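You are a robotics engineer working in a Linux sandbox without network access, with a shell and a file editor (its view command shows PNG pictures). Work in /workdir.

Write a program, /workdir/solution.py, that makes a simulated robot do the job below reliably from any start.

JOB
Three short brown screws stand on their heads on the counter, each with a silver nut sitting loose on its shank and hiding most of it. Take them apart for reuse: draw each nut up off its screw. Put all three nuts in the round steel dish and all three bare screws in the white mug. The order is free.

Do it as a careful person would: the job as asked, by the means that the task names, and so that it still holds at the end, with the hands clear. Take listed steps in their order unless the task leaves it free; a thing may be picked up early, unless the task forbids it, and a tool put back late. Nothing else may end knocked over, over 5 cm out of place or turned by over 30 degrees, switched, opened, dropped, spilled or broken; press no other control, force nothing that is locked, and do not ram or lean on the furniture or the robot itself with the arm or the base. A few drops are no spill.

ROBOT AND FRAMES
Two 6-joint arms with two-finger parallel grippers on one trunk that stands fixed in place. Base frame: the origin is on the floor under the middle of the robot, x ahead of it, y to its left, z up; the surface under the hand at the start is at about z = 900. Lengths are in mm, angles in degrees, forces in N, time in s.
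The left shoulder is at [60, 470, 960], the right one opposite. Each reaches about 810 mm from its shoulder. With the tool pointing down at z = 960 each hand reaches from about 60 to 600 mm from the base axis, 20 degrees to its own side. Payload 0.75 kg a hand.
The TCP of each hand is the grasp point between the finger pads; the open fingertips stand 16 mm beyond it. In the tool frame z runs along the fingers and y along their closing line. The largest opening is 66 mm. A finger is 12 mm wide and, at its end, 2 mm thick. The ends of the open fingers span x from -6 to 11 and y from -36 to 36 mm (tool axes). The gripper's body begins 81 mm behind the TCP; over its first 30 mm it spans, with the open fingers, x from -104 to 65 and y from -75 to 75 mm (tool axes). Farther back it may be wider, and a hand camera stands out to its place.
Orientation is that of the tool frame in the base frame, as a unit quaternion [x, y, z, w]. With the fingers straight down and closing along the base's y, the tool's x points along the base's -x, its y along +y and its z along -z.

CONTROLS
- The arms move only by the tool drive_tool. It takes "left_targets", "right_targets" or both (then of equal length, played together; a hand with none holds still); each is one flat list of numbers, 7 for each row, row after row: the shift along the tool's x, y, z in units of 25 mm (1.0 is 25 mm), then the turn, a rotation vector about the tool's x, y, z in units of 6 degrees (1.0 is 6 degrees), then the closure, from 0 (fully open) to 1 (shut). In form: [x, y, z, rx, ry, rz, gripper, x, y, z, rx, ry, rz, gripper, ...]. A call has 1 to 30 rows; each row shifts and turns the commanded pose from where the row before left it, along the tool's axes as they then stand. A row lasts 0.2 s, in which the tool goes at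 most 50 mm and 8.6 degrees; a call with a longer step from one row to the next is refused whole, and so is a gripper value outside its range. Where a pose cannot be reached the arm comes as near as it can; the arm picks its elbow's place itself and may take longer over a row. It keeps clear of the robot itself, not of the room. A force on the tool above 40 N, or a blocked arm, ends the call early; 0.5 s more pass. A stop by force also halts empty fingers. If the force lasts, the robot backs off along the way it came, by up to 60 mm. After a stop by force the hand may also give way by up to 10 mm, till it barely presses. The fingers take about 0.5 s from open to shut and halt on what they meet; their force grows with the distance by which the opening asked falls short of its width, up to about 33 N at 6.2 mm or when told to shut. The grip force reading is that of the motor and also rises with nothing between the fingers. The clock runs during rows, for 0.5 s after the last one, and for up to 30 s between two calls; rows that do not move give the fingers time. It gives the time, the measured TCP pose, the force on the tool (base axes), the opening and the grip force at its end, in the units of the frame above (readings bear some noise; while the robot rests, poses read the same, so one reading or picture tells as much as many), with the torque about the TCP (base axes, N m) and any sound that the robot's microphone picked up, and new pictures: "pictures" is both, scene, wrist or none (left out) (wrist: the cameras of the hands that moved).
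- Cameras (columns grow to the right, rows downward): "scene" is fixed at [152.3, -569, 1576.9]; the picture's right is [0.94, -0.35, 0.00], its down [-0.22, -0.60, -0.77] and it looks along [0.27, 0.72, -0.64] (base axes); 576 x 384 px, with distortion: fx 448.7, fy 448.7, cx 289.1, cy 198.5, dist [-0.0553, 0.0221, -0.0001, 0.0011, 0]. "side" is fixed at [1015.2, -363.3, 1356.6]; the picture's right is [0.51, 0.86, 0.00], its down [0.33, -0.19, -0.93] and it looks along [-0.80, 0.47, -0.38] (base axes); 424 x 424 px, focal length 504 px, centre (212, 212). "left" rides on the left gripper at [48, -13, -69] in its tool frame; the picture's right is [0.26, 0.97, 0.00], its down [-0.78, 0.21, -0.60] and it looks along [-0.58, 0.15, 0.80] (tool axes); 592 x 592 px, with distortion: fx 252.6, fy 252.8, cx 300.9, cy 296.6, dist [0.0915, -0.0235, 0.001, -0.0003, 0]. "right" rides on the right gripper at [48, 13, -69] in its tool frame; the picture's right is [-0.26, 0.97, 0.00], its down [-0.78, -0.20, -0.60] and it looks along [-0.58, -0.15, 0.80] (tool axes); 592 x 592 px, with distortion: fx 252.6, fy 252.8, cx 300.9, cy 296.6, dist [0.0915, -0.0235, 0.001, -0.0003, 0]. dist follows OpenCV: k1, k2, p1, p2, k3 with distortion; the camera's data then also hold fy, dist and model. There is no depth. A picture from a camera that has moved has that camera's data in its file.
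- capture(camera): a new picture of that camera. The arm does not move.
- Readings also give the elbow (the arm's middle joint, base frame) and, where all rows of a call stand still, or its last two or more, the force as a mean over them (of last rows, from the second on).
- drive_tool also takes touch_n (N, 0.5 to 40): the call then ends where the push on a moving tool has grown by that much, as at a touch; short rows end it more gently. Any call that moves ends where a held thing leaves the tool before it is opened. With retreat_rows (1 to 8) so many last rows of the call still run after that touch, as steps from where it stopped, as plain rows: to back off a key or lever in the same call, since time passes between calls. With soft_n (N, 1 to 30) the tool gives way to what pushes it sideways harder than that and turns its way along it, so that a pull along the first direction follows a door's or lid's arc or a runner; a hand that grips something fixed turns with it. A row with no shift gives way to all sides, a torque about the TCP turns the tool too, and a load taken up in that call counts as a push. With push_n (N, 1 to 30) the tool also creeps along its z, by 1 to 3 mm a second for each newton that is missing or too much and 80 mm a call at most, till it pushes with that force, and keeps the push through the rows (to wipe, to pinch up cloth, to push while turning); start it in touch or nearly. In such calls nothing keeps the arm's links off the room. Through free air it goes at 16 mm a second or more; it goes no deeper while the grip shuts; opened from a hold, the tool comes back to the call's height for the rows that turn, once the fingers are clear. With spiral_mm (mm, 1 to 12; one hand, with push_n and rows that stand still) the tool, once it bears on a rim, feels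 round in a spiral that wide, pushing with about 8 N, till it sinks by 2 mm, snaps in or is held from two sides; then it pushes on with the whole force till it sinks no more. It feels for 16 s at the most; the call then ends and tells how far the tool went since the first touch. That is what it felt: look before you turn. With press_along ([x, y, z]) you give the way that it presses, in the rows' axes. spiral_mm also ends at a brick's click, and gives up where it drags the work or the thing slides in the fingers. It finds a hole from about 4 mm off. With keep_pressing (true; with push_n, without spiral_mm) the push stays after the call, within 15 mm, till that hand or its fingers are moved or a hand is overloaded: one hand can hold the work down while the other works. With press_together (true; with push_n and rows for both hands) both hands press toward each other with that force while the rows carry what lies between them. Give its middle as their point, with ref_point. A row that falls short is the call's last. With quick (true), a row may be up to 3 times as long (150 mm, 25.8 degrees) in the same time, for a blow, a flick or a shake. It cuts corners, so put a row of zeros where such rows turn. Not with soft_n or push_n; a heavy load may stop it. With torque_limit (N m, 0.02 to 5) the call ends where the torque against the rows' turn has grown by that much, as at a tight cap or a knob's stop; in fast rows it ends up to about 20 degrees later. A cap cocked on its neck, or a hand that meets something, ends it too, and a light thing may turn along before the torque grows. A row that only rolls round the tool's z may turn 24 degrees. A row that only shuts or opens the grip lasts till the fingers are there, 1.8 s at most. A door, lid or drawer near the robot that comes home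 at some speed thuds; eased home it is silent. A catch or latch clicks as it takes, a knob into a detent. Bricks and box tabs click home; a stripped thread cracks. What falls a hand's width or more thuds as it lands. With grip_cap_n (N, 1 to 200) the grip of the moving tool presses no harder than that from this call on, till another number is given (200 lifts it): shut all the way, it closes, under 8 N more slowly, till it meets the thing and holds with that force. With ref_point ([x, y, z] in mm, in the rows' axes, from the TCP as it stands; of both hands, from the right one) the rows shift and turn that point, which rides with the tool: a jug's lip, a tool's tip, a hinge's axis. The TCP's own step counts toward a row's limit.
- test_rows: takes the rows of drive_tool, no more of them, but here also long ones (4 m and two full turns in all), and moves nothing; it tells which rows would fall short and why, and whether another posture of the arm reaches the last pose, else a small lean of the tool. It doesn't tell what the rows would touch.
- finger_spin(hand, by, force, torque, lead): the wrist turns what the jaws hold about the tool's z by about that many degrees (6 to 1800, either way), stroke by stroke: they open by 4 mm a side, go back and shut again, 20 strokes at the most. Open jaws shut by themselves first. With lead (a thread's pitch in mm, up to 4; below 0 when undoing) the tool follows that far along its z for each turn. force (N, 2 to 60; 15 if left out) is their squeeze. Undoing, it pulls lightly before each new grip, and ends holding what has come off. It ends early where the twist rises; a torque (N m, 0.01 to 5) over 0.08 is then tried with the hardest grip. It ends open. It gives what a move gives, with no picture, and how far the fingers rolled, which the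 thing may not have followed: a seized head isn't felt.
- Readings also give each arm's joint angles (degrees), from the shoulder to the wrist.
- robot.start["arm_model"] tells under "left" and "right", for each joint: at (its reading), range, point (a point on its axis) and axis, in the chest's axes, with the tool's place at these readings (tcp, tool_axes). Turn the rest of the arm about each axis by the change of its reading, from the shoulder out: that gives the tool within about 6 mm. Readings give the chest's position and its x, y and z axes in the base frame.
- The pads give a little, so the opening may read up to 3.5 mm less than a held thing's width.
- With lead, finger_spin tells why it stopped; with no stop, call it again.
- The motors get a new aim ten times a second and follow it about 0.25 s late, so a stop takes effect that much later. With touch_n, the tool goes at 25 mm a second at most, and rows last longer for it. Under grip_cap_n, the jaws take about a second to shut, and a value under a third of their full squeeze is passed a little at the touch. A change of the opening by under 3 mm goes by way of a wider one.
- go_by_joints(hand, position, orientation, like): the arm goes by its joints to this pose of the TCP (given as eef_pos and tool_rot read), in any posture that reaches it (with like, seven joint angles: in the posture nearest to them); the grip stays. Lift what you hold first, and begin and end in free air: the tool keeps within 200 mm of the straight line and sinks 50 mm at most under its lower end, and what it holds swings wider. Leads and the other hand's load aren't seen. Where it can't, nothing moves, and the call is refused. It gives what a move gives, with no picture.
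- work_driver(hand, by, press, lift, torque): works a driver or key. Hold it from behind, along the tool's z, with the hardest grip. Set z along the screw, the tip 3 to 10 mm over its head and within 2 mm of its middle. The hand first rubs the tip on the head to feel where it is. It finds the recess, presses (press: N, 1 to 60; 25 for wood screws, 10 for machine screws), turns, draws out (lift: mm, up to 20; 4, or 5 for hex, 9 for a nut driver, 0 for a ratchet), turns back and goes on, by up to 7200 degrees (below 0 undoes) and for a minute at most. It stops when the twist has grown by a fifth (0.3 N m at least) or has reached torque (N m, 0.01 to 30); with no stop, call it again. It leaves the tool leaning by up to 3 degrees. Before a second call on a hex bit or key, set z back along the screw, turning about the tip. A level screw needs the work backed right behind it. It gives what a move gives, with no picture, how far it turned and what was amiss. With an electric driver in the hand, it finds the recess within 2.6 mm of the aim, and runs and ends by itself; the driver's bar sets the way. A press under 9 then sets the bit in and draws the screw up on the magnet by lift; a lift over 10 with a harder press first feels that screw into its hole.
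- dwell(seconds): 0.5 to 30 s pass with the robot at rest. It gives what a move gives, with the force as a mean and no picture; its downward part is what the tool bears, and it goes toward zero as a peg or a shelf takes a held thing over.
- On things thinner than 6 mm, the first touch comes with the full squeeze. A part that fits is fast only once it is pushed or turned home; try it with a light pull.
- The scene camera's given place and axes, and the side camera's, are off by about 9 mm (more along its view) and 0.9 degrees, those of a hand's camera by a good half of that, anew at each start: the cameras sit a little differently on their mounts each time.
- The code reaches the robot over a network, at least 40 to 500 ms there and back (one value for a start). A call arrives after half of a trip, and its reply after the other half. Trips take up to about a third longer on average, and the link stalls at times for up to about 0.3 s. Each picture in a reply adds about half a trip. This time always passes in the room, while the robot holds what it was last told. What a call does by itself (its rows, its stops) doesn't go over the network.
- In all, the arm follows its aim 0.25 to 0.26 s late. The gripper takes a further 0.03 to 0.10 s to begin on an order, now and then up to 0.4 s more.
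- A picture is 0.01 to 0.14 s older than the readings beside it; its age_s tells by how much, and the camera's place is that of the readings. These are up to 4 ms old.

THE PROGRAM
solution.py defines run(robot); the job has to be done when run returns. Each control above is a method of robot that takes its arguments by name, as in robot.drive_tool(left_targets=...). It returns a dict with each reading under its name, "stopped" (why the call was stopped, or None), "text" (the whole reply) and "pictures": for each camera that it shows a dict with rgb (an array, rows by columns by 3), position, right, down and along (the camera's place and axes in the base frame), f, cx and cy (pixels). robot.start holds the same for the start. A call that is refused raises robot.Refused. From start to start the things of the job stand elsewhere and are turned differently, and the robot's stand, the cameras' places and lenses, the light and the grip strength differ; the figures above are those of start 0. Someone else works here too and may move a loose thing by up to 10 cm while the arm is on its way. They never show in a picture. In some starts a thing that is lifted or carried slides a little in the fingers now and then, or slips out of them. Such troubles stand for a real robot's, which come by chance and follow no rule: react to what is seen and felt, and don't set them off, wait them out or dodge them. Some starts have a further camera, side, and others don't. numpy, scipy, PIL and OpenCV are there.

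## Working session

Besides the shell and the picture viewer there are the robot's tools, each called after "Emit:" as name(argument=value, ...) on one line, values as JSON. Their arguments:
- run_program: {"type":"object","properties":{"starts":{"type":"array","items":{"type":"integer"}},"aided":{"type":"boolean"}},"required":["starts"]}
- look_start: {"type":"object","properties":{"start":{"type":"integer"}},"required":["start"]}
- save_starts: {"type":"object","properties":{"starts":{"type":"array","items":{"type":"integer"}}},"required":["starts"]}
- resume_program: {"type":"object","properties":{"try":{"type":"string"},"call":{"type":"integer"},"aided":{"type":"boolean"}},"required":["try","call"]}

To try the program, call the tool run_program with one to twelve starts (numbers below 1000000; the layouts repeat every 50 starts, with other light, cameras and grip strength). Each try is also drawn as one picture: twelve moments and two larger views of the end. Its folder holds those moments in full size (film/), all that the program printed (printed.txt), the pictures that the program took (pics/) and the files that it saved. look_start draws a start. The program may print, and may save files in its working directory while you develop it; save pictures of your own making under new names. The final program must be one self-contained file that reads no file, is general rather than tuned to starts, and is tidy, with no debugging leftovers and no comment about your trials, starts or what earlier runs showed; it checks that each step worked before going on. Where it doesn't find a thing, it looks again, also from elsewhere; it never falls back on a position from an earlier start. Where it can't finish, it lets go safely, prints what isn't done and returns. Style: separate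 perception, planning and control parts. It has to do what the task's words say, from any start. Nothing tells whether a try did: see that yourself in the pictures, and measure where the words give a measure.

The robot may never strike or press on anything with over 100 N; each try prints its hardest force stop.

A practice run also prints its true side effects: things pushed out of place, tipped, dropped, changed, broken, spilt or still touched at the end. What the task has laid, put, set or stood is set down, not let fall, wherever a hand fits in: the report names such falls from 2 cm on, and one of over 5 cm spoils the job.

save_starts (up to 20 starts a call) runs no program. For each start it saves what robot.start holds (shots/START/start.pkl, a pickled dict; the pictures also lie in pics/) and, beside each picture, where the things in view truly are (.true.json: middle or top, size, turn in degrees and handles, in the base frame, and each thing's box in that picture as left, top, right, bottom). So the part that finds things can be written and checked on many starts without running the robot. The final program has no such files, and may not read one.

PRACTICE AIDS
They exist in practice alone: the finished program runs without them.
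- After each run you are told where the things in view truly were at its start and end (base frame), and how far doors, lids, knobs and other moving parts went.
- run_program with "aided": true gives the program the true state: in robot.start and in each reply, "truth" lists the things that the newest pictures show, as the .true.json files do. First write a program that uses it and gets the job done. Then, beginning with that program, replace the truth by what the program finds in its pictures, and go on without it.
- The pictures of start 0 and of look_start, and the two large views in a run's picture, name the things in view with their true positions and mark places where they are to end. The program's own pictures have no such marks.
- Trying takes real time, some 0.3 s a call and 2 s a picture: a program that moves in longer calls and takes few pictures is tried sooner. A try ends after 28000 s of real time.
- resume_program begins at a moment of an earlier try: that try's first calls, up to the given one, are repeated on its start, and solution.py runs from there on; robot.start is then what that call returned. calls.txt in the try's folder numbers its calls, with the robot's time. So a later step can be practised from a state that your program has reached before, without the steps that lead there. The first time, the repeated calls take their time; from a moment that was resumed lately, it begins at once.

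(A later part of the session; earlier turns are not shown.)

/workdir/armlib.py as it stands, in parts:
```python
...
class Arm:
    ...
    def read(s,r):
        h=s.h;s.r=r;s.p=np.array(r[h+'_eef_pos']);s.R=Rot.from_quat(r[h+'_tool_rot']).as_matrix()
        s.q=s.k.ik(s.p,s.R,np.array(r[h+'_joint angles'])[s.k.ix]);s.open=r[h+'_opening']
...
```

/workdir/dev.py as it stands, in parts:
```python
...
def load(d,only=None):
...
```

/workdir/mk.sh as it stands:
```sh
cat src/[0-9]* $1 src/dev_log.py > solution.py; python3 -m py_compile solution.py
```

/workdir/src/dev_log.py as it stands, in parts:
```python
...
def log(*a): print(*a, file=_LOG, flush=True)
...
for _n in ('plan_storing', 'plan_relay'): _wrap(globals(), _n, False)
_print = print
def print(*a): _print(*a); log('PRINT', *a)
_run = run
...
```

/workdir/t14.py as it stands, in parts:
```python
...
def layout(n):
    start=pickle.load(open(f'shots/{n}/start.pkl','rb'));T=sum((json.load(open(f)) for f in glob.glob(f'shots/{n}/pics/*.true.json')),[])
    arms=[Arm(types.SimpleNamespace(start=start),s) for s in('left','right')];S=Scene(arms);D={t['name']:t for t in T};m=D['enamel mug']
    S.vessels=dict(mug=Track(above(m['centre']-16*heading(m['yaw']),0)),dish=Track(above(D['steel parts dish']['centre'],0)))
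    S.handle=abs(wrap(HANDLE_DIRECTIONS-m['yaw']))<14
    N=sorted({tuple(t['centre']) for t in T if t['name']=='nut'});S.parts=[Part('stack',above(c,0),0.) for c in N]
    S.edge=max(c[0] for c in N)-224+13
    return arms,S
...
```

Emit:
run_program(starts=[0,1,2,3])

```text
start 0: the program crashed; ended at 3 s after 1 calls; force stops 0; side effects: none; picture: runs/008_start0/film.png
truly, at the start (base frame, mm): nut middle [490.0, -210.0, 910.0], turned -90.0 degrees; steel parts dish middle [504.0, 87.0, 921.0], turned -76.0 degrees; tube screw middle [490.0, -210.0, 911.0], turned -90.0 degrees; enamel mug middle [424.0, -82.0, 940.0], turned -25.0 degrees; nut middle [360.0, -200.0, 910.0], turned -90.0 degrees; tube screw middle [360.0, -200.0, 911.0], turned -90.0 degrees; nut middle [450.0, 210.0, 910.0], turned -90.0 degrees; tube screw middle [450.0, 210.0, 911.0], turned -90.0 degrees
truly, at the end (base frame, mm): nut middle [490.0, -210.0, 910.0], turned -90.0 degrees; steel parts dish middle [504.0, 87.0, 921.0], turned -76.0 degrees; tube screw middle [490.0, -210.0, 911.0], turned -90.0 degrees; enamel mug middle [424.0, -82.0, 940.0], turned -25.0 degrees; nut middle [360.0, -200.0, 910.0], turned -90.0 degrees; tube screw middle [360.0, -200.0, 911.0], turned -90.0 degrees; nut middle [450.0, 210.0, 910.0], turned -90.0 degrees; tube screw middle [450.0, 210.0, 911.0], turned -90.0 degrees; flat screwdriver middle [727.0, 387.0, 912.0], turned 32.0 degrees
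Traceback (most recent call last):
  File "solution.py", line 1309, in run
    try: _run(robot)
         ~~~~^^^^^^^
  File "solution.py", line 1244, in run
    step()
    ~~~~^^
  File "solution.py", line 990, in work
    self.park_both()
    ~~~~~~~~~~~~~~^^
  File "solution.py", line 1012, in park_both
    self.park(arm)
    ~~~~~~~~~^^^^^
  File "solution.py", line 1008, in park
    arm.go(pose.tip, pose.rot)
    ~~~~~~^^^^^^^^^^^^^^^^^^^^
  File "solution.py", line 963, in go
    arrived = self.move(tip, rot, pace)
  File "solution.py", line 1272, in move
    log('   move', self.side[0], 't', r['t'], np.round(tip, 1), 'err', np.round(self.tip - tip, 1), 'F', r[self.side + '_contact_force'], 'op', self.opening, r['stopped'] or '', [(k, v) for k, v in r.items() if 'sound' in k or 'heard' in k] or '')
    ~~~^^^^^^^^^^^^^^^^^^^^^^^^^^^^^^^^^^^^^^^^^^^^^^^^^^^^^^^^^^^^^^^^^^^^^^^^^^^^^^^^^^^^^^^^^^^^^^^^^^^^^^^^^^^^^^^^^^^^^^^^^^^^^^^^^^^^^^^^^^^^^^^^^^^^^^^^^^^^^^^^^^^^^^^^^^^^^^^^^^^^^^^^^^^^^^^^^^^^^^^^^^^^^^^^^^^^^^^^^^^^^^^^^^^^^^^^^^^^^^^^
  File "solution.py", line 1252, in log
    def log(*a): print(*a, file=_LOG, flush=True)
                 ~~~~~^^^^^^^^^^^^^^^^^^^^^^^^^^^
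TypeError: print() got an unexpected keyword argument 'file'

During handling of the above exception, another exception occurred:

Traceback (most recent call last):
  File "solution.py", line 1311, in run
    log('cpu', _time.process_time())
    ~~~^^^^^^^^^^^^^^^^^^^^^^^^^^^^^
  File "solution.py", line 1252, in log
    def log(*a): print(*a, file=_LOG, flush=True)
                 ~~~~~^^^^^^^^^^^^^^^^^^^^^^^^^^^
TypeError: print() got an unexpected keyword argument 'file'

start 1: the program crashed; ended at 4 s after 1 calls; force stops 0; side effects: none; picture: runs/008_start1/film.png
truly, at the start (base frame, mm): nut middle [490.0, -160.0, 910.0], turned -90.0 degrees; steel parts dish middle [522.0, 90.0, 921.0], turned -63.0 degrees; tube screw middle [490.0, -160.0, 911.0], turned -90.0 degrees; enamel mug middle [528.0, -77.0, 940.0], turned -3.0 degrees; nut middle [360.0, -150.0, 910.0], turned -90.0 degrees; tube screw middle [360.0, -150.0, 911.0], turned -90.0 degrees; nut middle [450.0, 260.0, 910.0], turned -90.0 degrees; tube screw middle [450.0, 260.0, 911.0], turned -90.0 degrees; kettle lid middle [378.0, -705.0, 1037.0], turned 180.0 degrees; stove kettle middle [395.0, -705.0, 1012.0], turned 180.0 degrees; lid middle [490.0, -555.0, 1110.0], turned -90.0 degrees; water bottle middle [490.0, -555.0, 1006.0], turned -90.0 degrees
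truly, at the end (base frame, mm): nut middle [490.0, -160.0, 910.0], turned -90.0 degrees; steel parts dish middle [522.0, 90.0, 921.0], turned -63.0 degrees; tube screw middle [490.0, -160.0, 911.0], turned -90.0 degrees; enamel mug middle [528.0, -77.0, 940.0], turned -3.0 degrees; nut middle [360.0, -150.0, 910.0], turned -90.0 degrees; tube screw middle [360.0, -150.0, 911.0], turned -90.0 degrees; nut middle [450.0, 260.0, 910.0], turned -90.0 degrees; tube screw middle [450.0, 260.0, 911.0], turned -90.0 degrees; kettle lid middle [378.0, -705.0, 1037.0], turned 180.0 degrees; stove kettle middle [395.0, -705.0, 1012.0], turned 180.0 degrees; lid middle [490.0, -555.0, 1110.0], turned -90.0 degrees; water bottle middle [490.0, -555.0, 1006.0], turned -90.0 degrees; flat screwdriver middle [727.0, 437.0, 912.0], turned 32.0 degrees
Traceback (most recent call last):
  File "solution.py", line 1309, in run
    try: _run(robot)
         ~~~~^^^^^^^
  File "solution.py", line 1244, in run
    step()
    ~~~~^^
  File "solution.py", line 990, in work
    self.park_both()
    ~~~~~~~~~~~~~~^^
  File "solution.py", line 1012, in park_both
    self.park(arm)
    ~~~~~~~~~^^^^^
  File "solution.py", line 1008, in park
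    arm.go(pose.tip, pose.rot)
    ~~~~~~^^^^^^^^^^^^^^^^^^^^
  File "solution.py", line 963, in go
    arrived = self.move(tip, rot, pace)
  File "solution.py", line 1272, in move
    log('   move', self.side[0], 't', r['t'], np.round(tip, 1), 'err', np.round(self.tip - tip, 1), 'F', r[self.side + '_contact_force'], 'op', self.opening, r['stopped'] or '', [(k, v) for k, v in r.items() if 'sound' in k or 'heard' in k] or '')
    ~~~^^^^^^^^^^^^^^^^^^^^^^^^^^^^^^^^^^^^^^^^^^^^^^^^^^^^^^^^^^^^^^^^^^^^^^^^^^^^^^^^^^^^^^^^^^^^^^^^^^^^^^^^^^^^^^^^^^^^^^^^^^^^^^^^^^^^^^^^^^^^^^^^^^^^^^^^^^^^^^^^^^^^^^^^^^^^^^^^^^^^^^^^^^^^^^^^^^^^^^^^^^^^^^^^^^^^^^^^^^^^^^^^^^^^^^^^^^^^^^^^
  File "solution.py", line 1252, in log
    def log(*a): print(*a, file=_LOG, flush=True)
                 ~~~~~^^^^^^^^^^^^^^^^^^^^^^^^^^^
TypeError: print() got an unexpected keyword argument 'file'

During handling of the above exception, another exception occurred:

Traceback (most recent call last):
  File "solution.py", line 1311, in run
    log('cpu', _time.process_time())
    ~~~^^^^^^^^^^^^^^^^^^^^^^^^^^^^^
  File "solution.py", line 1252, in log
    def log(*a): print(*a, file=_LOG, flush=True)
                 ~~~~~^^^^^^^^^^^^^^^^^^^^^^^^^^^
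TypeError: print() got an unexpected keyword argument 'file'

start 2: the program crashed; ended at 3 s after 1 calls; force stops 0; side effects: none; picture: runs/008_start2/film.png
truly, at the start (base frame, mm): nut middle [440.0, -210.0, 910.0], turned -90.0 degrees; steel parts dish middle [353.0, 73.0, 921.0], turned -70.0 degrees; tube screw middle [440.0, -210.0, 911.0], turned -90.0 degrees; enamel mug middle [393.0, -115.0, 940.0], turned 12.0 degrees; nut middle [310.0, -200.0, 910.0], turned -90.0 degrees; tube screw middle [310.0, -200.0, 911.0], turned -90.0 degrees; nut middle [400.0, 210.0, 910.0], turned -90.0 degrees; tube screw middle [400.0, 210.0, 911.0], turned -90.0 degrees
truly, at the end (base frame, mm): nut middle [440.0, -210.0, 910.0], turned -90.0 degrees; steel parts dish middle [353.0, 73.0, 921.0], turned -70.0 degrees; tube screw middle [440.0, -210.0, 911.0], turned -90.0 degrees; enamel mug middle [393.0, -115.0, 940.0], turned 12.0 degrees; nut middle [310.0, -200.0, 910.0], turned -90.0 degrees; tube screw middle [310.0, -200.0, 911.0], turned -90.0 degrees; nut middle [400.0, 210.0, 910.0], turned -90.0 degrees; tube screw middle [400.0, 210.0, 911.0], turned -90.0 degrees; water bottle middle [440.0, -605.0, 1006.0], turned -90.0 degrees; stove kettle middle [345.0, -755.0, 1012.0], turned 180.0 degrees
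Traceback (most recent call last):
  File "solution.py", line 1309, in run
    try: _run(robot)
         ~~~~^^^^^^^
  File "solution.py", line 1244, in run
    step()
    ~~~~^^
  File "solution.py", line 990, in work
    self.park_both()
    ~~~~~~~~~~~~~~^^
  File "solution.py", line 1012, in park_both
    self.park(arm)
    ~~~~~~~~~^^^^^
  File "solution.py", line 1008, in park
    arm.go(pose.tip, pose.rot)
    ~~~~~~^^^^^^^^^^^^^^^^^^^^
  File "solution.py", line 963, in go
    arrived = self.move(tip, rot, pace)
  File "solution.py", line 1272, in move
    log('   move', self.side[0], 't', r['t'], np.round(tip, 1), 'err', np.round(self.tip - tip, 1), 'F', r[self.side + '_contact_force'], 'op', self.opening, r['stopped'] or '', [(k, v) for k, v in r.items() if 'sound' in k or 'heard' in k] or '')
    ~~~^^^^^^^^^^^^^^^^^^^^^^^^^^^^^^^^^^^^^^^^^^^^^^^^^^^^^^^^^^^^^^^^^^^^^^^^^^^^^^^^^^^^^^^^^^^^^^^^^^^^^^^^^^^^^^^^^^^^^^^^^^^^^^^^^^^^^^^^^^^^^^^^^^^^^^^^^^^^^^^^^^^^^^^^^^^^^^^^^^^^^^^^^^^^^^^^^^^^^^^^^^^^^^^^^^^^^^^^^^^^^^^^^^^^^^^^^^^^^^^^
  File "solution.py", line 1252, in log
    def log(*a): print(*a, file=_LOG, flush=True)
                 ~~~~~^^^^^^^^^^^^^^^^^^^^^^^^^^^
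TypeError: print() got an unexpected keyword argument 'file'

During handling of the above exception, another exception occurred:

Traceback (most recent call last):
  File "solution.py", line 1311, in run
    log('cpu', _time.process_time())
    ~~~^^^^^^^^^^^^^^^^^^^^^^^^^^^^^
  File "solution.py", line 1252, in log
    def log(*a): print(*a, file=_LOG, flush=True)
                 ~~~~~^^^^^^^^^^^^^^^^^^^^^^^^^^^
TypeError: print() got an unexpected keyword argument 'file'

start 3: the program crashed; ended at 3 s after 1 calls; force stops 0; side effects: none; picture: runs/008_start3/film.png
truly, at the start (base frame, mm): nut middle [490.0, -160.0, 910.0], turned -90.0 degrees; steel parts dish middle [370.0, 125.0, 921.0], turned -34.0 degrees; tube screw middle [490.0, -160.0, 911.0], turned -90.0 degrees; enamel mug middle [375.0, -46.0, 940.0], turned -13.0 degrees; nut middle [360.0, -150.0, 910.0], turned -90.0 degrees; tube screw middle [360.0, -150.0, 911.0], turned -90.0 degrees; nut middle [450.0, 260.0, 910.0], turned -90.0 degrees; tube screw middle [450.0, 260.0, 911.0], turned -90.0 degrees; kettle lid middle [378.0, -705.0, 1037.0], turned 180.0 degrees; stove kettle middle [395.0, -705.0, 1012.0], turned 180.0 degrees; lid middle [490.0, -555.0, 1110.0], turned -90.0 degrees; water bottle middle [490.0, -555.0, 1006.0], turned -90.0 degrees
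truly, at the end (base frame, mm): nut middle [490.0, -160.0, 910.0], turned -90.0 degrees; steel parts dish middle [370.0, 125.0, 921.0], turned -34.0 degrees; tube screw middle [490.0, -160.0, 911.0], turned -90.0 degrees; enamel mug middle [375.0, -46.0, 940.0], turned -13.0 degrees; nut middle [360.0, -150.0, 910.0], turned -90.0 degrees; tube screw middle [360.0, -150.0, 911.0], turned -90.0 degrees; nut middle [450.0, 260.0, 910.0], turned -90.0 degrees; tube screw middle [450.0, 260.0, 911.0], turned -90.0 degrees; kettle lid middle [378.0, -705.0, 1037.0], turned 180.0 degrees; stove kettle middle [395.0, -705.0, 1012.0], turned 180.0 degrees; lid middle [490.0, -555.0, 1110.0], turned -90.0 degrees; water bottle middle [490.0, -555.0, 1006.0], turned -90.0 degrees; flat screwdriver middle [727.0, 437.0, 912.0], turned 32.0 degrees
Traceback (most recent call last):
  File "solution.py", line 1309, in run
    try: _run(robot)
         ~~~~^^^^^^^
  File "solution.py", line 1244, in run
    step()
    ~~~~^^
  File "solution.py", line 990, in work
    self.park_both()
    ~~~~~~~~~~~~~~^^
  File "solution.py", line 1012, in park_both
    self.park(arm)
    ~~~~~~~~~^^^^^
  File "solution.py", line 1008, in park
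    arm.go(pose.tip, pose.rot)
    ~~~~~~^^^^^^^^^^^^^^^^^^^^
  File "solution.py", line 963, in go
    arrived = self.move(tip, rot, pace)
  File "solution.py", line 1272, in move
    log('   move', self.side[0], 't', r['t'], np.round(tip, 1), 'err', np.round(self.tip - tip, 1), 'F', r[self.side + '_contact_force'], 'op', self.opening, r['stopped'] or '', [(k, v) for k, v in r.items() if 'sound' in k or 'heard' in k] or '')
    ~~~^^^^^^^^^^^^^^^^^^^^^^^^^^^^^^^^^^^^^^^^^^^^^^^^^^^^^^^^^^^^^^^^^^^^^^^^^^^^^^^^^^^^^^^^^^^^^^^^^^^^^^^^^^^^^^^^^^^^^^^^^^^^^^^^^^^^^^^^^^^^^^^^^^^^^^^^^^^^^^^^^^^^^^^^^^^^^^^^^^^^^^^^^^^^^^^^^^^^^^^^^^^^^^^^^^^^^^^^^^^^^^^^^^^^^^^^^^^^^^^^
  File "solution.py", line 1252, in log
    def log(*a): print(*a, file=_LOG, flush=True)
                 ~~~~~^^^^^^^^^^^^^^^^^^^^^^^^^^^
TypeError: print() got an unexpected keyword argument 'file'

During handling of the above exception, another exception occurred:

Traceback (most recent call last):
  File "solution.py", line 1311, in run
    log('cpu', _time.process_time())
    ~~~^^^^^^^^^^^^^^^^^^^^^^^^^^^^^
  File "solution.py", line 1252, in log
    def log(*a): print(*a, file=_LOG, flush=True)
                 ~~~~~^^^^^^^^^^^^^^^^^^^^^^^^^^^
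TypeError: print() got an unexpected keyword argument 'file'
```

```bash
cd /workdir && python3 - <<'E'
s=open('src/dev_log.py').read()
s=s.replace("def log(*a): print(*a, file=_LOG, flush=True)","_print = print\ndef log(*a): _print(*a, file=_LOG, flush=True)")
s=s.replace("_print = print\ndef print","def print")
s=s.replace("    try: _run(robot)\n","    try: _run(robot)\n    except Exception as e:\n        log(_tb.format_exc()); raise SystemExit('CRASH ' + repr(e))\n")
open('src/dev_log.py','w').write(s)
s=open('t14.py').read()
s=s.replace("json.load(open(f)) for","json.load(open(f))['things'] for");open('t14.py','w').write(s)
E
sh mk.sh; python3 t14.py
```

```text
 0 mug [409. -75.] dish [504.  87.] G  0/  1  0/  0  0/  0 | mug 30/ 35 10/  4 fall 14 | dish  5/  5    --    | relay  0/  8[346.  16.]  5/ 14[346.  16.] t 0.0 0.5 0.0 0.4
 1 mug [512. -76.] dish [522.  90.] G  0/  2  0/  0  4/ 11 | mug    --    20/  8 fall 15 | dish 10/ 10    --    | relay  0/  4[346.   0.]  0/  4[346.   0.] t 0.0 0.3 0.0 0.1
 2 mug [ 377. -118.] dish [353.  73.] G  0/  2  0/  1  0/  1 | mug 35/ 49 10/  4 fall 14 | dish  0/  0 15/ 15 | relay  5/  9[296. -48.]  0/ 13[280. -32.] t 0.0 0.8 0.0 0.8
 3 mug [359. -42.] dish [370. 125.] G  0/  5  0/  0  0/  1 | mug 15/  7 10/  4 fall 14 | dish  0/  0 35/ 42 | relay 35/ 55[506. -48.]  0/ 67[ 314. -144.] t 0.0 0.2 0.1 4.5
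 4 mug [430.   8.] dish [584.  56.] G  0/  1  0/  0  0/  0 | mug 15/  7 20/  8 fall 15 | dish 35/ 43    --    | relay 20/ 42[364. -80.]  0/ 50[396. -96.] t 0.0 0.3 0.2 2.6
 5 mug [400. -45.] dish [432. 143.] G  0/  6  0/  1  8/  8 | mug 20/ 20 10/  4 fall 14 | dish  0/  0    --    | relay  0/ 53[364.  48.] 25/ 76[364.  64.] t 0.0 0.4 0.1 4.4
 6 mug [425. -77.] dish [306. 120.] G  0/  3  0/  0  4/ 10 | mug 35/ 43 10/  4 fall 14 | dish  0/  0 25/ 25 | relay  0/  0[312. -16.]  0/  0[312. -16.] t 0.0 0.7 0.1 0.2
 7 mug [395. -78.] dish [489.  98.] G  0/  1  0/  7  0/  0 | mug 30/ 35 10/  4 fall 14 | dish  0/  0    --    | relay  0/ 10[346.   0.]  5/ 17[330.  32.] t 0.0 0.6 0.1 0.8
 8 mug [ 533. -147.] dish [491.  31.] G  0/  1  0/  1  0/  0 | mug    --    10/  4 fall 14 | dish 15/ 15 30/ 30 | relay  0/  4[346.   0.]  0/  4[346.   0.] t 0.0 0.3 0.1 0.1
 9 mug [469. -75.] dish [379.  94.] G  0/  1  0/  0  0/  0 | mug 40/ 55 10/  4 fall 14 | dish  0/  0 20/ 23 | relay 10/ 10[362. -32.]  0/ 12[346. -32.] t 0.0 0.8 0.1 0.4
10 mug [356. -81.] dish [525.  52.] G  0/  1  0/  1  0/  0 | mug 25/ 21 10/  4 fall 14 | dish 15/ 16 40/ 54 | relay  0/ 14[362.  48.]  5/ 17[330.  32.] t 0.0 0.4 0.1 1.5
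11 mug [ 438. -111.] dish [487.  85.] G  0/  1  0/  0  0/  0 | mug    --    10/  4 fall 14 | dish  5/  5    --    | relay  0/  4[346.   0.]  0/  4[346.   0.] t 0.0 0.8 0.1 0.1
12 mug [ 423. -148.] dish [309.   3.] G  0/  1  0/  1  0/  3 | mug    --    10/  4 fall 14 | dish  0/  0  0/  0 | relay 20/ 26[ 296. -112.] 25/ 29[328. 128.] t 0.0 0.4 0.0 3.3
13 mug [464. -83.] dish [517.  74.] G  0/  1  0/  0  0/  0 | mug 40/ 59 10/  4 fall 14 | dish 10/ 10    --    | relay  0/  4[346.   0.]  0/  4[346.   0.] t 0.0 0.8 0.1 0.1
14 mug [ 536. -133.] dish [398.  32.] G  0/  1  0/  1  0/  0 | mug    --    15/  7 fall 14 | dish  0/  0 10/ 10 | relay 20/ 24[346. -96.]  0/ 27[346. -96.] t 0.0 0.3 0.0 0.5
15 mug [435. -63.] dish [401. 132.] G  0/  3  0/  0  0/  6 | mug 30/ 40 10/  4 fall 14 | dish  0/  0 35/ 40 | relay  0/  0[312. -16.]  0/  0[312.  16.] t 0.0 0.8 0.1 0.2
16 mug [482. -70.] dish [452. 135.] G  0/  2  0/  3  0/  7 | mug 40/ 59 15/  7 fall 14 | dish  0/  0    --    | relay  0/  4[346.   0.]  0/  4[346.   0.] t 0.0 0.7 0.0 0.1
17 mug [ 563. -123.] dish [416.  76.] G  0/  1  0/  0  0/ 10 | mug    --    20/ 13 fall 17 | dish  0/  0 20/ 24 | relay 20/ 22[412. -48.]  0/ 25[396. -64.] t 0.0 0.3 0.0 0.3
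18 mug [ 392. -102.] dish [405.  86.] G  0/  2  0/  5  0/  1 | mug 35/ 43 10/  4 fall 14 | dish  0/  0 20/ 31 | relay  0/  0[312. -16.]  0/  0[312. -16.] t 0.0 0.8 0.1 0.2
19 mug [ 404. -138.] dish [394.  17.] G  0/  1  0/  1  0/  0 | mug    --    10/  4 fall 14 | dish  0/  0  5/  5 | relay 15/ 35[314. -80.]  0/ 48[314. -64.] t 0.0 0.6 0.0 2.2
```

Emit:
run_program(starts=[0,5])

```text
start 0: the program ran to its end; ended at 467 s after 260 calls; force stops 0; side effects: none; picture: runs/009_start0/film.png
truly, at the start (base frame, mm): nut middle [490.0, -210.0, 910.0], turned -90.0 degrees; steel parts dish middle [504.0, 87.0, 921.0], turned -76.0 degrees; tube screw middle [490.0, -210.0, 911.0], turned -90.0 degrees; enamel mug middle [424.0, -82.0, 940.0], turned -25.0 degrees; nut middle [360.0, -200.0, 910.0], turned -90.0 degrees; tube screw middle [360.0, -200.0, 911.0], turned -90.0 degrees; nut middle [450.0, 210.0, 910.0], turned -90.0 degrees; tube screw middle [450.0, 210.0, 911.0], turned -90.0 degrees
truly, at the end (base frame, mm): nut middle [536.0, 54.0, 918.0], turned -41.0 degrees; steel parts dish middle [503.0, 88.0, 921.0], turned -76.0 degrees; tube screw middle [490.0, -210.0, 911.0], turned -90.0 degrees; enamel mug middle [424.0, -82.0, 940.0], turned -25.0 degrees; nut middle [504.0, 88.0, 918.0], turned -41.0 degrees; tube screw middle [360.0, -200.0, 911.0], turned -90.0 degrees; nut middle [477.0, 101.0, 918.0], turned -102.0 degrees; tube screw middle [450.0, 210.0, 911.0], turned -90.0 degrees; water bottle middle [490.0, -605.0, 1006.0], turned -90.0 degrees; kettle lid middle [378.0, -755.0, 1037.0], turned 180.0 degrees; stove kettle middle [395.0, -755.0, 1012.0], turned 180.0 degrees
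Setback with a screw: there's no room to take it.
Setback with a screw: there's no room to take it.
Setback with a stack: the fingers don't get hold of it.
Setback with a screw: there's no room to take it.
Setback with a screw: there's no room to take it.
Setback with a screw: there's no room to take it.
Setback with a screw: there's no room to take it.
Setback with a screw: there's no room to take it.
Setback with a screw: there's no room to take it.
Setback with a screw: there's no room to take it.
Setback with a screw: there's no room to take it.
Setback with a screw: there's no room to take it.
Setback with a screw: there's no room to take it.
Setback with a screw: there's no room to take it.
Setback with a screw: there's no room to take it.
Setback with a screw: there's no room to take it.
3 of 3 nuts are in the dish.
0 of 3 screws are in the mug. The job is not done.

start 5: the program ran to its end; ended at 220 s after 102 calls; force stops 0; side effects: nut is still touched; picture: runs/009_start5/film.png
truly, at the start (base frame, mm): nut middle [540.0, -160.0, 910.0], turned -90.0 degrees; steel parts dish middle [432.0, 143.0, 921.0], turned -103.0 degrees; tube screw middle [540.0, -160.0, 911.0], turned -90.0 degrees; enamel mug middle [412.0, -55.0, 940.0], turned -40.0 degrees; nut middle [410.0, -150.0, 910.0], turned -90.0 degrees; tube screw middle [410.0, -150.0, 911.0], turned -90.0 degrees; nut middle [500.0, 260.0, 910.0], turned -90.0 degrees; tube screw middle [500.0, 260.0, 911.0], turned -90.0 degrees; kettle lid middle [428.0, -705.0, 1037.0], turned 180.0 degrees; stove kettle middle [445.0, -705.0, 1012.0], turned 180.0 degrees; lid middle [540.0, -555.0, 1110.0], turned -90.0 degrees; water bottle middle [540.0, -555.0, 1006.0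], turned -90.0 degrees
truly, at the end (base frame, mm): nut middle [316.0, -385.0, 1148.0], turned -118.0 degrees; steel parts dish middle [432.0, 143.0, 921.0], turned -103.0 degrees; tube screw middle [539.0, -160.0, 911.0], turned -90.0 degrees; enamel mug middle [412.0, -55.0, 940.0], turned -40.0 degrees; nut middle [369.0, 68.0, 904.0], turned -163.0 degrees; tube screw middle [410.0, -150.0, 911.0], turned -90.0 degrees; nut middle [500.0, 260.0, 910.0], turned -90.0 degrees; tube screw middle [500.0, 260.0, 911.0], turned -90.0 degrees; lid middle [540.0, -555.0, 1110.0], turned -90.0 degrees; water bottle middle [540.0, -555.0, 1006.0], turned -90.0 degrees; kettle lid middle [428.0, -705.0, 1037.0], turned 180.0 degrees; stove kettle middle [445.0, -705.0, 1012.0], turned 180.0 degrees
Setback with a nut: there's no room to take it.
Setback with a nut: there's no room to take it.
Setback with a screw: there's no room to take it.
Setback with a screw: there's no room to take it.
Setback with a stack: there's no way to the dish.
Stopped: TODO.
0 of 3 nuts are in the dish. The job is not done.
0 of 3 screws are in the mug. The job is not done.
```

```bash
cd /workdir; ls; wc -l src/*; ls runs; cat src/00_head.py src/10_geometry.py
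```

```text
__pycache__
armlib.py
ba.py
ba2.py
dev.py
exp1.py
exp2.py
exp3.py
exp4.py
fing.py
fing2.py
geo.py
kin.py
mk.sh
mont.py
mount.pkl
pics
runs
shots
solution.py
src
start0
summ.py
t1.py
t10.py
t11.py
t12.py
t13.py
t14.py
t2.py
t3.py
t4.py
t5.py
t6.py
t7.py
t8.py
t9.py
v
   76 src/00_head.py
  118 src/10_geometry.py
  114 src/20_view.py
  102 src/25_parts.py
  104 src/30_find.py
  134 src/35_atlas.py
  202 src/40_plan.py
  125 src/50_arm.py
  272 src/60_job.py
   67 src/dev_log.py
 1314 total
002_start0
003_start0
003_start1
003_start6
004_start11
004_start2
004_start3
004_start4
004_start5
004_start6
004_start7
004_start8
005_start0
005_start13
005_start19
005_start9
006_start0
006_start13
006_start2
006_start9
007_start1
007_start10
007_start12
007_start14
007_start15
007_start16
007_start17
007_start18
008_start0
008_start1
008_start2
008_start3
009_start0
009_start5
"""Draws three nuts off their screws; the nuts go into the dish, the screws into the mug.

Lengths are in mm and angles in degrees, in the robot's base frame unless said otherwise.
"""
from dataclasses import dataclass, field
from functools import cached_property

import cv2
import numpy as np
from numpy.linalg import norm
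from scipy.optimize import least_squares
from scipy.spatial.transform import Rotation

UP = np.array([0.0, 0.0, 1.0])
COUNTER = 900.0
ZONE_X, ZONE_Y, CELL = (150, 740), (-480, 480), 2.0  # the part of the room that is mapped from above
SHADOW_DEPTH = 0.5  # the logarithm of how much darker the counter is in the shade
GOOD_FIT = 0.45

PINCH = np.array([3.5, 0.0, 17.5])  # the middle of the fingertips, in the tool frame
FULL_OPENING = 66.0
FINGER_LENGTH = 97.0
STRETCH_MARGIN = 22.0
TRAVEL_HEIGHT = 115.0

NUT_WIDTH, NUT_HEIGHT, HOLE_RADIUS = 16.2, 8.0, 3.8
HEAD_RADIUS, HEAD_HEIGHT, BRIM_HEIGHT = 10.1, 6.0, 4.5
SHANK_WIDTH, SCREW_LENGTH, LYING_SLANT = 5.0, 22.0, 27.0
MUG_RADIUS, MUG_BAND, MUG_BORE, MUG_HEIGHT = 43.0, 39.8, 38.0, 80.0
HANDLE_WIDTH, HANDLE_DIRECTIONS = 14.0, np.arange(0, 360, 4.0)
DISH_RADIUS, DISH_BORE, DISH_HEIGHT = 74.0, 67.0, 42.0
VESSELS = ("mug", "dish")
VESSEL_FOR = {"nut": "dish", "screw": "mug"}
VESSEL_FLOOR = 4.0
LONGEST_FALL = 42.0
SETS = 3


@dataclass(frozen=True)
class Shape:
    """How a thing shows in a picture."""
    width: float  # of its main outline
    height: float  # of that outline over its foot
    period: float  # the turn after which it looks the same; 0 if it is round


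SHAPES = {
    "stack": Shape(NUT_WIDTH, 12.0, 60),
    "nut": Shape(NUT_WIDTH, NUT_HEIGHT, 60),
    "screw": Shape(2 * HEAD_RADIUS, BRIM_HEIGHT, 0),
    "lying screw": Shape(2 * HEAD_RADIUS, 8.0, 360),
    "mug": Shape(2 * MUG_RADIUS, MUG_HEIGHT - 1.5, 0),
    "dish": Shape(2 * DISH_RADIUS, DISH_HEIGHT - 1.0, 0),
}


@dataclass(frozen=True)
class Hold:
    """How a part is taken."""
    takes: str
    height: float  # of the fingertips over the part's foot
    opening: float  # on the way down
    widths: tuple  # the least and most that the opening reads with the part held
    yaw: float = 0.0  # of the hand from the part's own
    yaw_step: float = 15.0
    rolls: tuple = (0,)


HOLDS = {
    "stack": Hold("nut", 8.2, 32, (13.5, 17.0), 30, 60),
    "nut": Hold("nut", 2.0, 32, (13.5, 18.5), 30, 60),
    "screw": Hold("screw", 11.0, 26, (2.8, 6.0)),
    "lying screw": Hold("screw", 4.0, 36, (17.0, 22.0), 0, 180, (0, -10, 10, -20, 20)),
}


# ---------------------------------------------------------------- geometry

def turn(rotvec):
    return Rotation.from_rotvec(rotvec, degrees=True).as_matrix()


def turn_of(matrix):
    return Rotation.from_matrix(matrix).as_rotvec(degrees=True)


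def frame(x, y, z):
    """The rotation nearest to three rounded axes."""
    u, _, vt = np.linalg.svd(np.array([x, y, z], float).T)
    return u @ vt


def unit(v):
    return v / (norm(v, axis=-1, keepdims=True) + 1e-12)


def wrap(angle, period=360.0):
    return (angle + period / 2) % period - period / 2


def heading(angle):
    a = np.radians(angle)
    return np.stack([np.cos(a), np.sin(a), np.zeros_like(a)], -1)


def bearing(v):
    return np.degrees(np.arctan2(v[1], v[0]))


def above(place, height):
    """The point at a height over the counter, straight above or below a place."""
    return np.array([place[0], place[1], COUNTER + height])


def apart(a, b):
    return norm(np.asarray(a)[..., :2] - np.asarray(b)[..., :2], axis=-1)


def circle(radius, height, count):
    return radius * heading(np.arange(count) * 360 / count) + height * UP


def lattice(*axes):
    return np.stack(np.meshgrid(*axes, indexing="ij"), -1)


def attitude(yaw, pitch=0.0, roll=0.0):
    """Fingers down and closing across the yaw; pitch swings the tips ahead, roll to the left."""
    return turn([0, 0, yaw]) @ turn([roll, 0, 0]) @ turn([0, -pitch, 0]) @ np.diag([-1.0, 1.0, -1.0])


def finger_outline(opening, length=70.0):
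    """Points round each finger's cross-sections, in tool axes from the pinch point."""
    return np.array([[(x, side * (opening / 2 + y), -d)
                      for d in np.arange(0, length, 4.0)
                      for x in np.linspace(-5 - 0.36 * d, 5 + 0.22 * d, 3)
                      for y in (0, 2 + 0.44 * d)] for side in (-1, 1)])


class Chain:
    """Kinematics of one arm, from its joint angles to the pinch point between the fingertips."""

    def __init__(self, start, side):
        model = start["arm_model"][side]
        chest = np.array(start["chest position"])
        self.live = [i for i, axis in enumerate(model["axis"]) if np.any(axis)]
        self.zero = np.array(model["at"])[self.live]
        self.limits = np.array(model["range"])[self.live]
        self.points = np.array(model["point"])[self.live] + chest
        self.axes = unit(np.array(model["axis"])[self.live])
        self.tool = frame(*model["tool_axes"])
        self.tip = np.array(model["tcp"]) + chest + self.tool @ PINCH
        self.shoulder, elbow, wrist = self.points[[1, 2, 4]]
        self.hand_length = norm(self.tip - wrist)
        self.stretch = norm(elbow - self.shoulder) + norm(wrist - elbow) - STRETCH_MARGIN

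    def frames(self, joints):
        """Pinch point, tool axes, and each joint's axis with a point on it."""
        rot, shift, axes, points = np.eye(3), np.zeros(3), [], []
        for axis, point, step in zip(self.axes, self.points, turn(self.axes * (joints - self.zero)[:, None])):
            axes.append(rot @ axis)
            points.append(rot @ point + shift)
            shift = shift + rot @ (point - step @ point)
            rot = rot @ step
        return rot @ self.tip + shift, rot @ self.tool, np.array(axes), np.array(points)

    def pose(self, joints):
        return self.frames(joints)[:2]

    def solve(self, tip, rot, joints):
        """The joint angles near the given ones that reach a pose."""
        joints = np.array(joints, float)
        for _ in range(30):
            at, axes_now, axes, points = self.frames(joints)
            miss = np.r_[tip - at, 200 * np.radians(turn_of(rot @ axes_now.T))]
            if norm(miss) < 0.01:
                break
            jac = np.r_[np.cross(axes, at - points).T, 200 * axes.T]
            step = np.degrees(np.linalg.solve(jac.T @ jac + np.eye(6), jac.T @ miss))
            joints += step * min(1.0, 15 / abs(step).max())
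        return joints

    def slack(self, tip, rot):
        """How much farther the wrist could go before the elbow comes close to straight."""
        return self.stretch - norm(tip - self.hand_length * rot[..., 2] - self.shoulder, axis=-1)

    def lean(self, tip, rot):
        """The attitude, tilted about the fingertips towards the shoulder as far as the reach asks."""
        step = turn(2 * unit(np.cross(tip - self.shoulder, UP)))
        while self.slack(tip, rot) < 0 and rot[2, 2] < -0.4:
            rot = step @ rot
        return rot
```

```bash
cd /workdir; cat src/20_view.py src/25_parts.py
```

```text
# -------------------------------------------------------------- perception

def sample(image, pixels):
    """Bilinear values of an image at an array of (column, row) places."""
    flat = pixels.reshape(-1, 2).astype(np.float32)
    padded = np.zeros((-(-len(flat) // 512) * 512, 2), np.float32)
    padded[:len(flat)] = flat
    values = cv2.remap(image, padded.reshape(-1, 512, 2), None, cv2.INTER_LINEAR, borderMode=cv2.BORDER_REPLICATE)
    return values.reshape(len(padded), -1)[:len(flat)].reshape(pixels.shape[:-1] + image.shape[2:])


def blur(image, sigma):
    return cv2.GaussianBlur(image, (0, 0), sigma)


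class View:
    """A picture with its camera's pose. `clear` marks the pixels that the fingers don't cover."""

    def __init__(self, picture):
        self.rgb = np.asarray(picture["rgb"], np.float32)
        self.focal = np.array([picture["f"], picture.get("fy", picture["f"])])
        self.centre = np.array([picture["cx"], picture["cy"]])
        self.dist = np.array(picture.get("dist", np.zeros(5)), float)
        self.origin = np.array(picture["position"], float)
        self.axes = frame(picture["right"], picture["down"], picture["along"])
        self.clear = np.zeros(self.rgb.shape[:2], np.float32)
        self.clear[3:-3, 3:-3] = 1

    @cached_property
    def tones(self):
        """Brightness and blueness on a logarithmic scale, where exposure and colour cast only add a constant."""
        logs = np.log(blur(self.rgb, 0.8) + 12)
        return np.dstack([logs.mean(2), logs[..., 2] - logs[..., 0]])

    @cached_property
    def slopes(self):
        """Relative change per pixel of brightness and of blueness, along columns and rows."""
        sharp, soft = blur(self.rgb, 0.7), blur(self.rgb, 6) + 5
        planes = sharp.mean(2), 1.5 * (sharp[..., 2] - sharp[..., 0] * soft[..., 2] / soft[..., 0])
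        return np.dstack([np.gradient(plane, axis=axis) / (soft.mean(2) + 20) for plane in planes for axis in (1, 0)])

    def pixels(self, local):
        """Where points given in the camera's axes appear; those far out of view land off the picture."""
        depth = np.maximum(local[..., 2], 0.55 * norm(local[..., :2], axis=-1) + 1e-6)
        x, y = local[..., 0] / depth, local[..., 1] / depth
        k1, k2, p1, p2, k3 = self.dist
        r2 = x * x + y * y
        gain = 1 + r2 * (k1 + r2 * (k2 + r2 * k3))
        bent = np.stack([x * gain + 2 * p1 * x * y + p2 * (r2 + 2 * x * x),
                         y * gain + 2 * p2 * x * y + p1 * (r2 + 2 * y * y)], -1)
        return np.where((depth > local[..., 2])[..., None], 10 * bent, bent) * self.focal + self.centre

    def project(self, points):
        return self.pixels((points - self.origin) @ self.axes)

    def from_above(self, height, covered):
        """The picture laid out on a level grid: its points, their tones and whether they are in view."""
        grid = lattice(np.arange(*ZONE_X, CELL), np.arange(*ZONE_Y, CELL), [COUNTER + height])[:, :, 0]
        pixels = self.project(grid)
        steep = apart(grid, self.origin) < 3 * (self.origin[2] - COUNTER - height)
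        return grid, sample(self.tones, pixels), (sample(self.clear - covered, pixels) > 0.99) & steep

    def silhouette(self, points):
        mask = np.zeros(self.clear.shape, np.uint8)
        cv2.fillConvexPoly(mask, cv2.convexHull(self.project(points).round().astype(np.int32)), 1)
        return mask


def finger_edges(opening, count):
    """Points along the three outline edges at each fingertip, in tool axes from the pinch point."""
    ends = np.array([[(-3.5, 0, 0), (3.5, 0, 0)],
                     [(-19.46, 4.04, -40), (-5.70, 0.20, -2)],
                     [(5.38, 2.40, -2), (9.39, 11.25, -22)]])
    edges = np.linspace(ends[:, 0], ends[:, 1], count, axis=1) + [0, opening / 2 - 0.08, 0]
    return np.concatenate([edges, edges[:, ::-1] * [1, -1, 1]])


def fit_mount(view, opening, origin, axes):
    """The hand camera's true place and axes on the tool, from the fingers' outline; None if it isn't seen."""
    def outline(edges, error):
        pixels = view.pixels((edges - origin - axes @ error[:3]) @ axes @ turn(error[3:]))
        along = unit(np.gradient(pixels, axis=1))
        return pixels.reshape(-1, 2), (along[..., ::-1] * [1, -1]).reshape(-1, 2)

    grey = view.rgb.mean(2)
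    edges = finger_edges(opening, 3)
    outward = outline(edges, np.zeros(6))[1]
    shifts = lattice(np.arange(-14, 15.0), np.arange(-14, 15.0), np.arange(-30, 31.0, 2)).reshape(-1, 3)
    pixels = view.pixels((edges.reshape(-1, 3) - origin) @ axes - shifts[:, None])
    soft = blur(np.minimum(grey, 110), 2)
    contrast = (sample(soft, pixels + 3 * outward) - sample(soft, pixels - 3 * outward)).sum(1)
    error = np.r_[shifts[contrast.argmax()], 0, 0, 0]
    edges = finger_edges(opening, 10)
    spread = np.array([4, 4, 8, 0.35, 0.35, 0.35])
    for span in (7, 4, 3):
        pixels, outward = outline(edges, error)
        steps = np.arange(-span, span + 0.1, 0.25)
        across = pixels[:, None] + outward[:, None] * steps[:, None]
        rise = sample(grey, across + outward[:, None]) - sample(grey, across - outward[:, None])
        peak = rise.max(1, keepdims=True)
        weight = np.maximum(rise - peak / 2, 1e-6) * (abs(steps - steps[rise.argmax(1), None]) < 2.5)
        seen = pixels + outward * (weight @ steps / weight.sum(1))[:, None]
        sharp = peak[:, 0] > 12

        def misfit(e):
            return np.r_[((outline(edges, e)[0] - seen) * outward).sum(1)[sharp] / 0.25, e / spread]

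        fit = least_squares(misfit, error, loss="soft_l1", f_scale=2.0)
        error = fit.x
    if (abs(fit.fun[:-6]) < 2).sum() < 0.85 * len(seen):
        return None
    return origin + axes @ error[:3], axes @ turn(error[3:])


def edge_support(view, points, tangents, dark_inside):
    """How well (0 to 1) the picture shows an edge at each point, and whether the point is in view."""
    pixels = view.project(points)
    along = unit(view.project(points + 0.2 * tangents) - pixels)
    slope = sample(view.slopes, pixels)
    across = slope[..., 1::2] * along[..., :1] - slope[..., 0::2] * along[..., 1:]
    lengthwise = slope[..., 0::2] * along[..., :1] + slope[..., 1::2] * along[..., 1:]
    strength = np.where(dark_inside & (across[..., 0] < 0), 0, norm(across, axis=-1))
    strength = np.maximum(strength - 0.7 * norm(lengthwise, axis=-1), 0)
    return strength / (strength + 0.06), sample(view.clear, pixels) > 0.99


def ring_edge(radius, height, count):
    return circle(radius, height, count), np.cross(UP, circle(1, 0, count))


def nut_edges(yaw, eye, base):
    """The six edges of the nut's top and the rim of its hole."""
    faces = heading(yaw + np.repeat(np.arange(6) * 60.0, 5))
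    along = np.cross(UP, faces)
    reach = np.tile(np.linspace(-3.9, 3.9, 5), 6)[:, None]
    top = NUT_WIDTH / 2 * faces + reach * along + (base + NUT_HEIGHT) * UP
    hole, round_hole = ring_edge(HOLE_RADIUS, base + NUT_HEIGHT, 18)
    shown = (unit(hole[:, :2]) @ unit(eye[:2]) > -0.3) | (base == 0)
    return [(top, along, False), (hole[shown], round_hole[shown], True)]


def screw_edges(eye):
    """The outline of a bare screw, in its own frame: the rim of its head and the sides of its shank."""
    rim, round_rim = ring_edge(HEAD_RADIUS, BRIM_HEIGHT, 30)
    side = unit(np.cross(UP, eye))
    shank_end = SCREW_LENGTH * norm(eye[:2]) / max(abs(eye[2]), 1e-3)
    shown = (abs(rim @ side) > 3.5) | (rim @ eye * eye[2] > 0) | (shank_end < HEAD_RADIUS - 1)
    edges = [(rim[shown], round_rim[shown] * np.sign(eye[2]), True)]
    heights = np.linspace(7, 19, 7)
    heights = heights[heights / SCREW_LENGTH * shank_end > HEAD_RADIUS + 1][:, None]
    for sign in (1, -1):
        edges.append((heights * UP + sign * SHANK_WIDTH / 2 * side, sign * UP + 0 * heights, True))
    return edges


def model_edges(kind, yaw, eye):
    """A thing's visible edges, from the middle of its foot: points, tangents, and whether it's dark inside."""
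    if kind == "mug":
        inner, round_inner = ring_edge(MUG_BAND, SHAPES[kind].height, 48)
        edges = [(*ring_edge(MUG_RADIUS, SHAPES[kind].height, 48), True), (inner, -round_inner, True)]
    elif kind == "dish":
        floor, round_floor = ring_edge(DISH_BORE, 2.0, 32)
        shown = norm((floor + eye / eye[2] * DISH_HEIGHT)[:, :2], axis=1) < DISH_RADIUS
        edges = [(*ring_edge(DISH_RADIUS, SHAPES[kind].height, 64), False), (floor[shown], round_floor[shown], False)]
    elif kind == "nut":
        edges = nut_edges(yaw, eye, 0.0)
    elif kind == "stack":
        rim, round_rim = ring_edge(HEAD_RADIUS, BRIM_HEIGHT, 30)
        shown = norm((rim + eye / eye[2] * np.array([6, 10, 14])[:, None, None])[..., :2], axis=-1).min(0) > 9.8
        edges = nut_edges(yaw, eye, HEAD_HEIGHT) + [(rim[shown], round_rim[shown], True)]
    elif kind == "screw":
        edges = screw_edges(eye)
    else:
        lie = turn([0, 0, yaw]) @ turn([0, 90 + LYING_SLANT, 0])
        lift = HEAD_RADIUS * np.cos(np.radians(LYING_SLANT)) * UP
        edges = [(points @ lie.T + lift, tangents @ lie.T, dark) for points, tangents, dark in screw_edges(eye @ lie)]
    return (np.vstack([edge[0] for edge in edges]), np.vstack([edge[1] for edge in edges]),
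            np.concatenate([np.full(len(edge[0]), edge[2]) for edge in edges]))


@dataclass
class Sighting:
    kind: str
    place: np.ndarray  # the middle of the thing's foot
    score: float
    view: View
    yaw: float = 0.0


def match_scores(view, edges, places):
    points, tangents, dark = edges
    support, shown = edge_support(view, places[:, None] + points, tangents, dark)
    return np.where(shown, support, 0.2).mean(1)


def fit_model(view, kind, near, span, yaw=None):
    """Fits a thing's edges within `span` of a place; its distance from the camera follows from its size."""
    shape = SHAPES[kind]
    eye, distance = unit(view.origin - near), norm(view.origin - near - shape.height * UP)
    pixel = distance / view.focal[0]
    step = max(0.7, 0.8 * pixel)
    yaws = [yaw] if yaw is not None else np.arange(0, shape.period, 10.0) if shape.period else [0.0]
    reach = np.arange(-span, span + step, step)
    places = near + lattice(reach, reach, [0.0]).reshape(-1, 3)
    for turn_step, depth_step in ((5, 2.0), (5, 2.0), (3, 1.5), (2, 0.8), (1, 0.4), (0, 0)):
        scores = np.array([match_scores(view, model_edges(kind, y, eye), places) for y in yaws])
        i, j = np.unravel_index(scores.argmax(), scores.shape)
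        place, yaw, step = places[j], yaws[i], 0.6 * step
        reach = np.arange(-2, 3.0)
        ray = unit(view.origin - place - shape.height * UP)
        places = place + lattice(reach * step, reach * step, reach * depth_step).reshape(-1, 3) @ [[1, 0, 0], [0, 1, 0], ray]
        yaws = yaw + turn_step * np.array([-1, 0, 1] if shape.period else [0])
    swelling = 1.1 * pixel / shape.width  # blur widens an outline by about a pixel
    return Sighting(kind, place - swelling * distance * ray, scores.max(), view, yaw)
```

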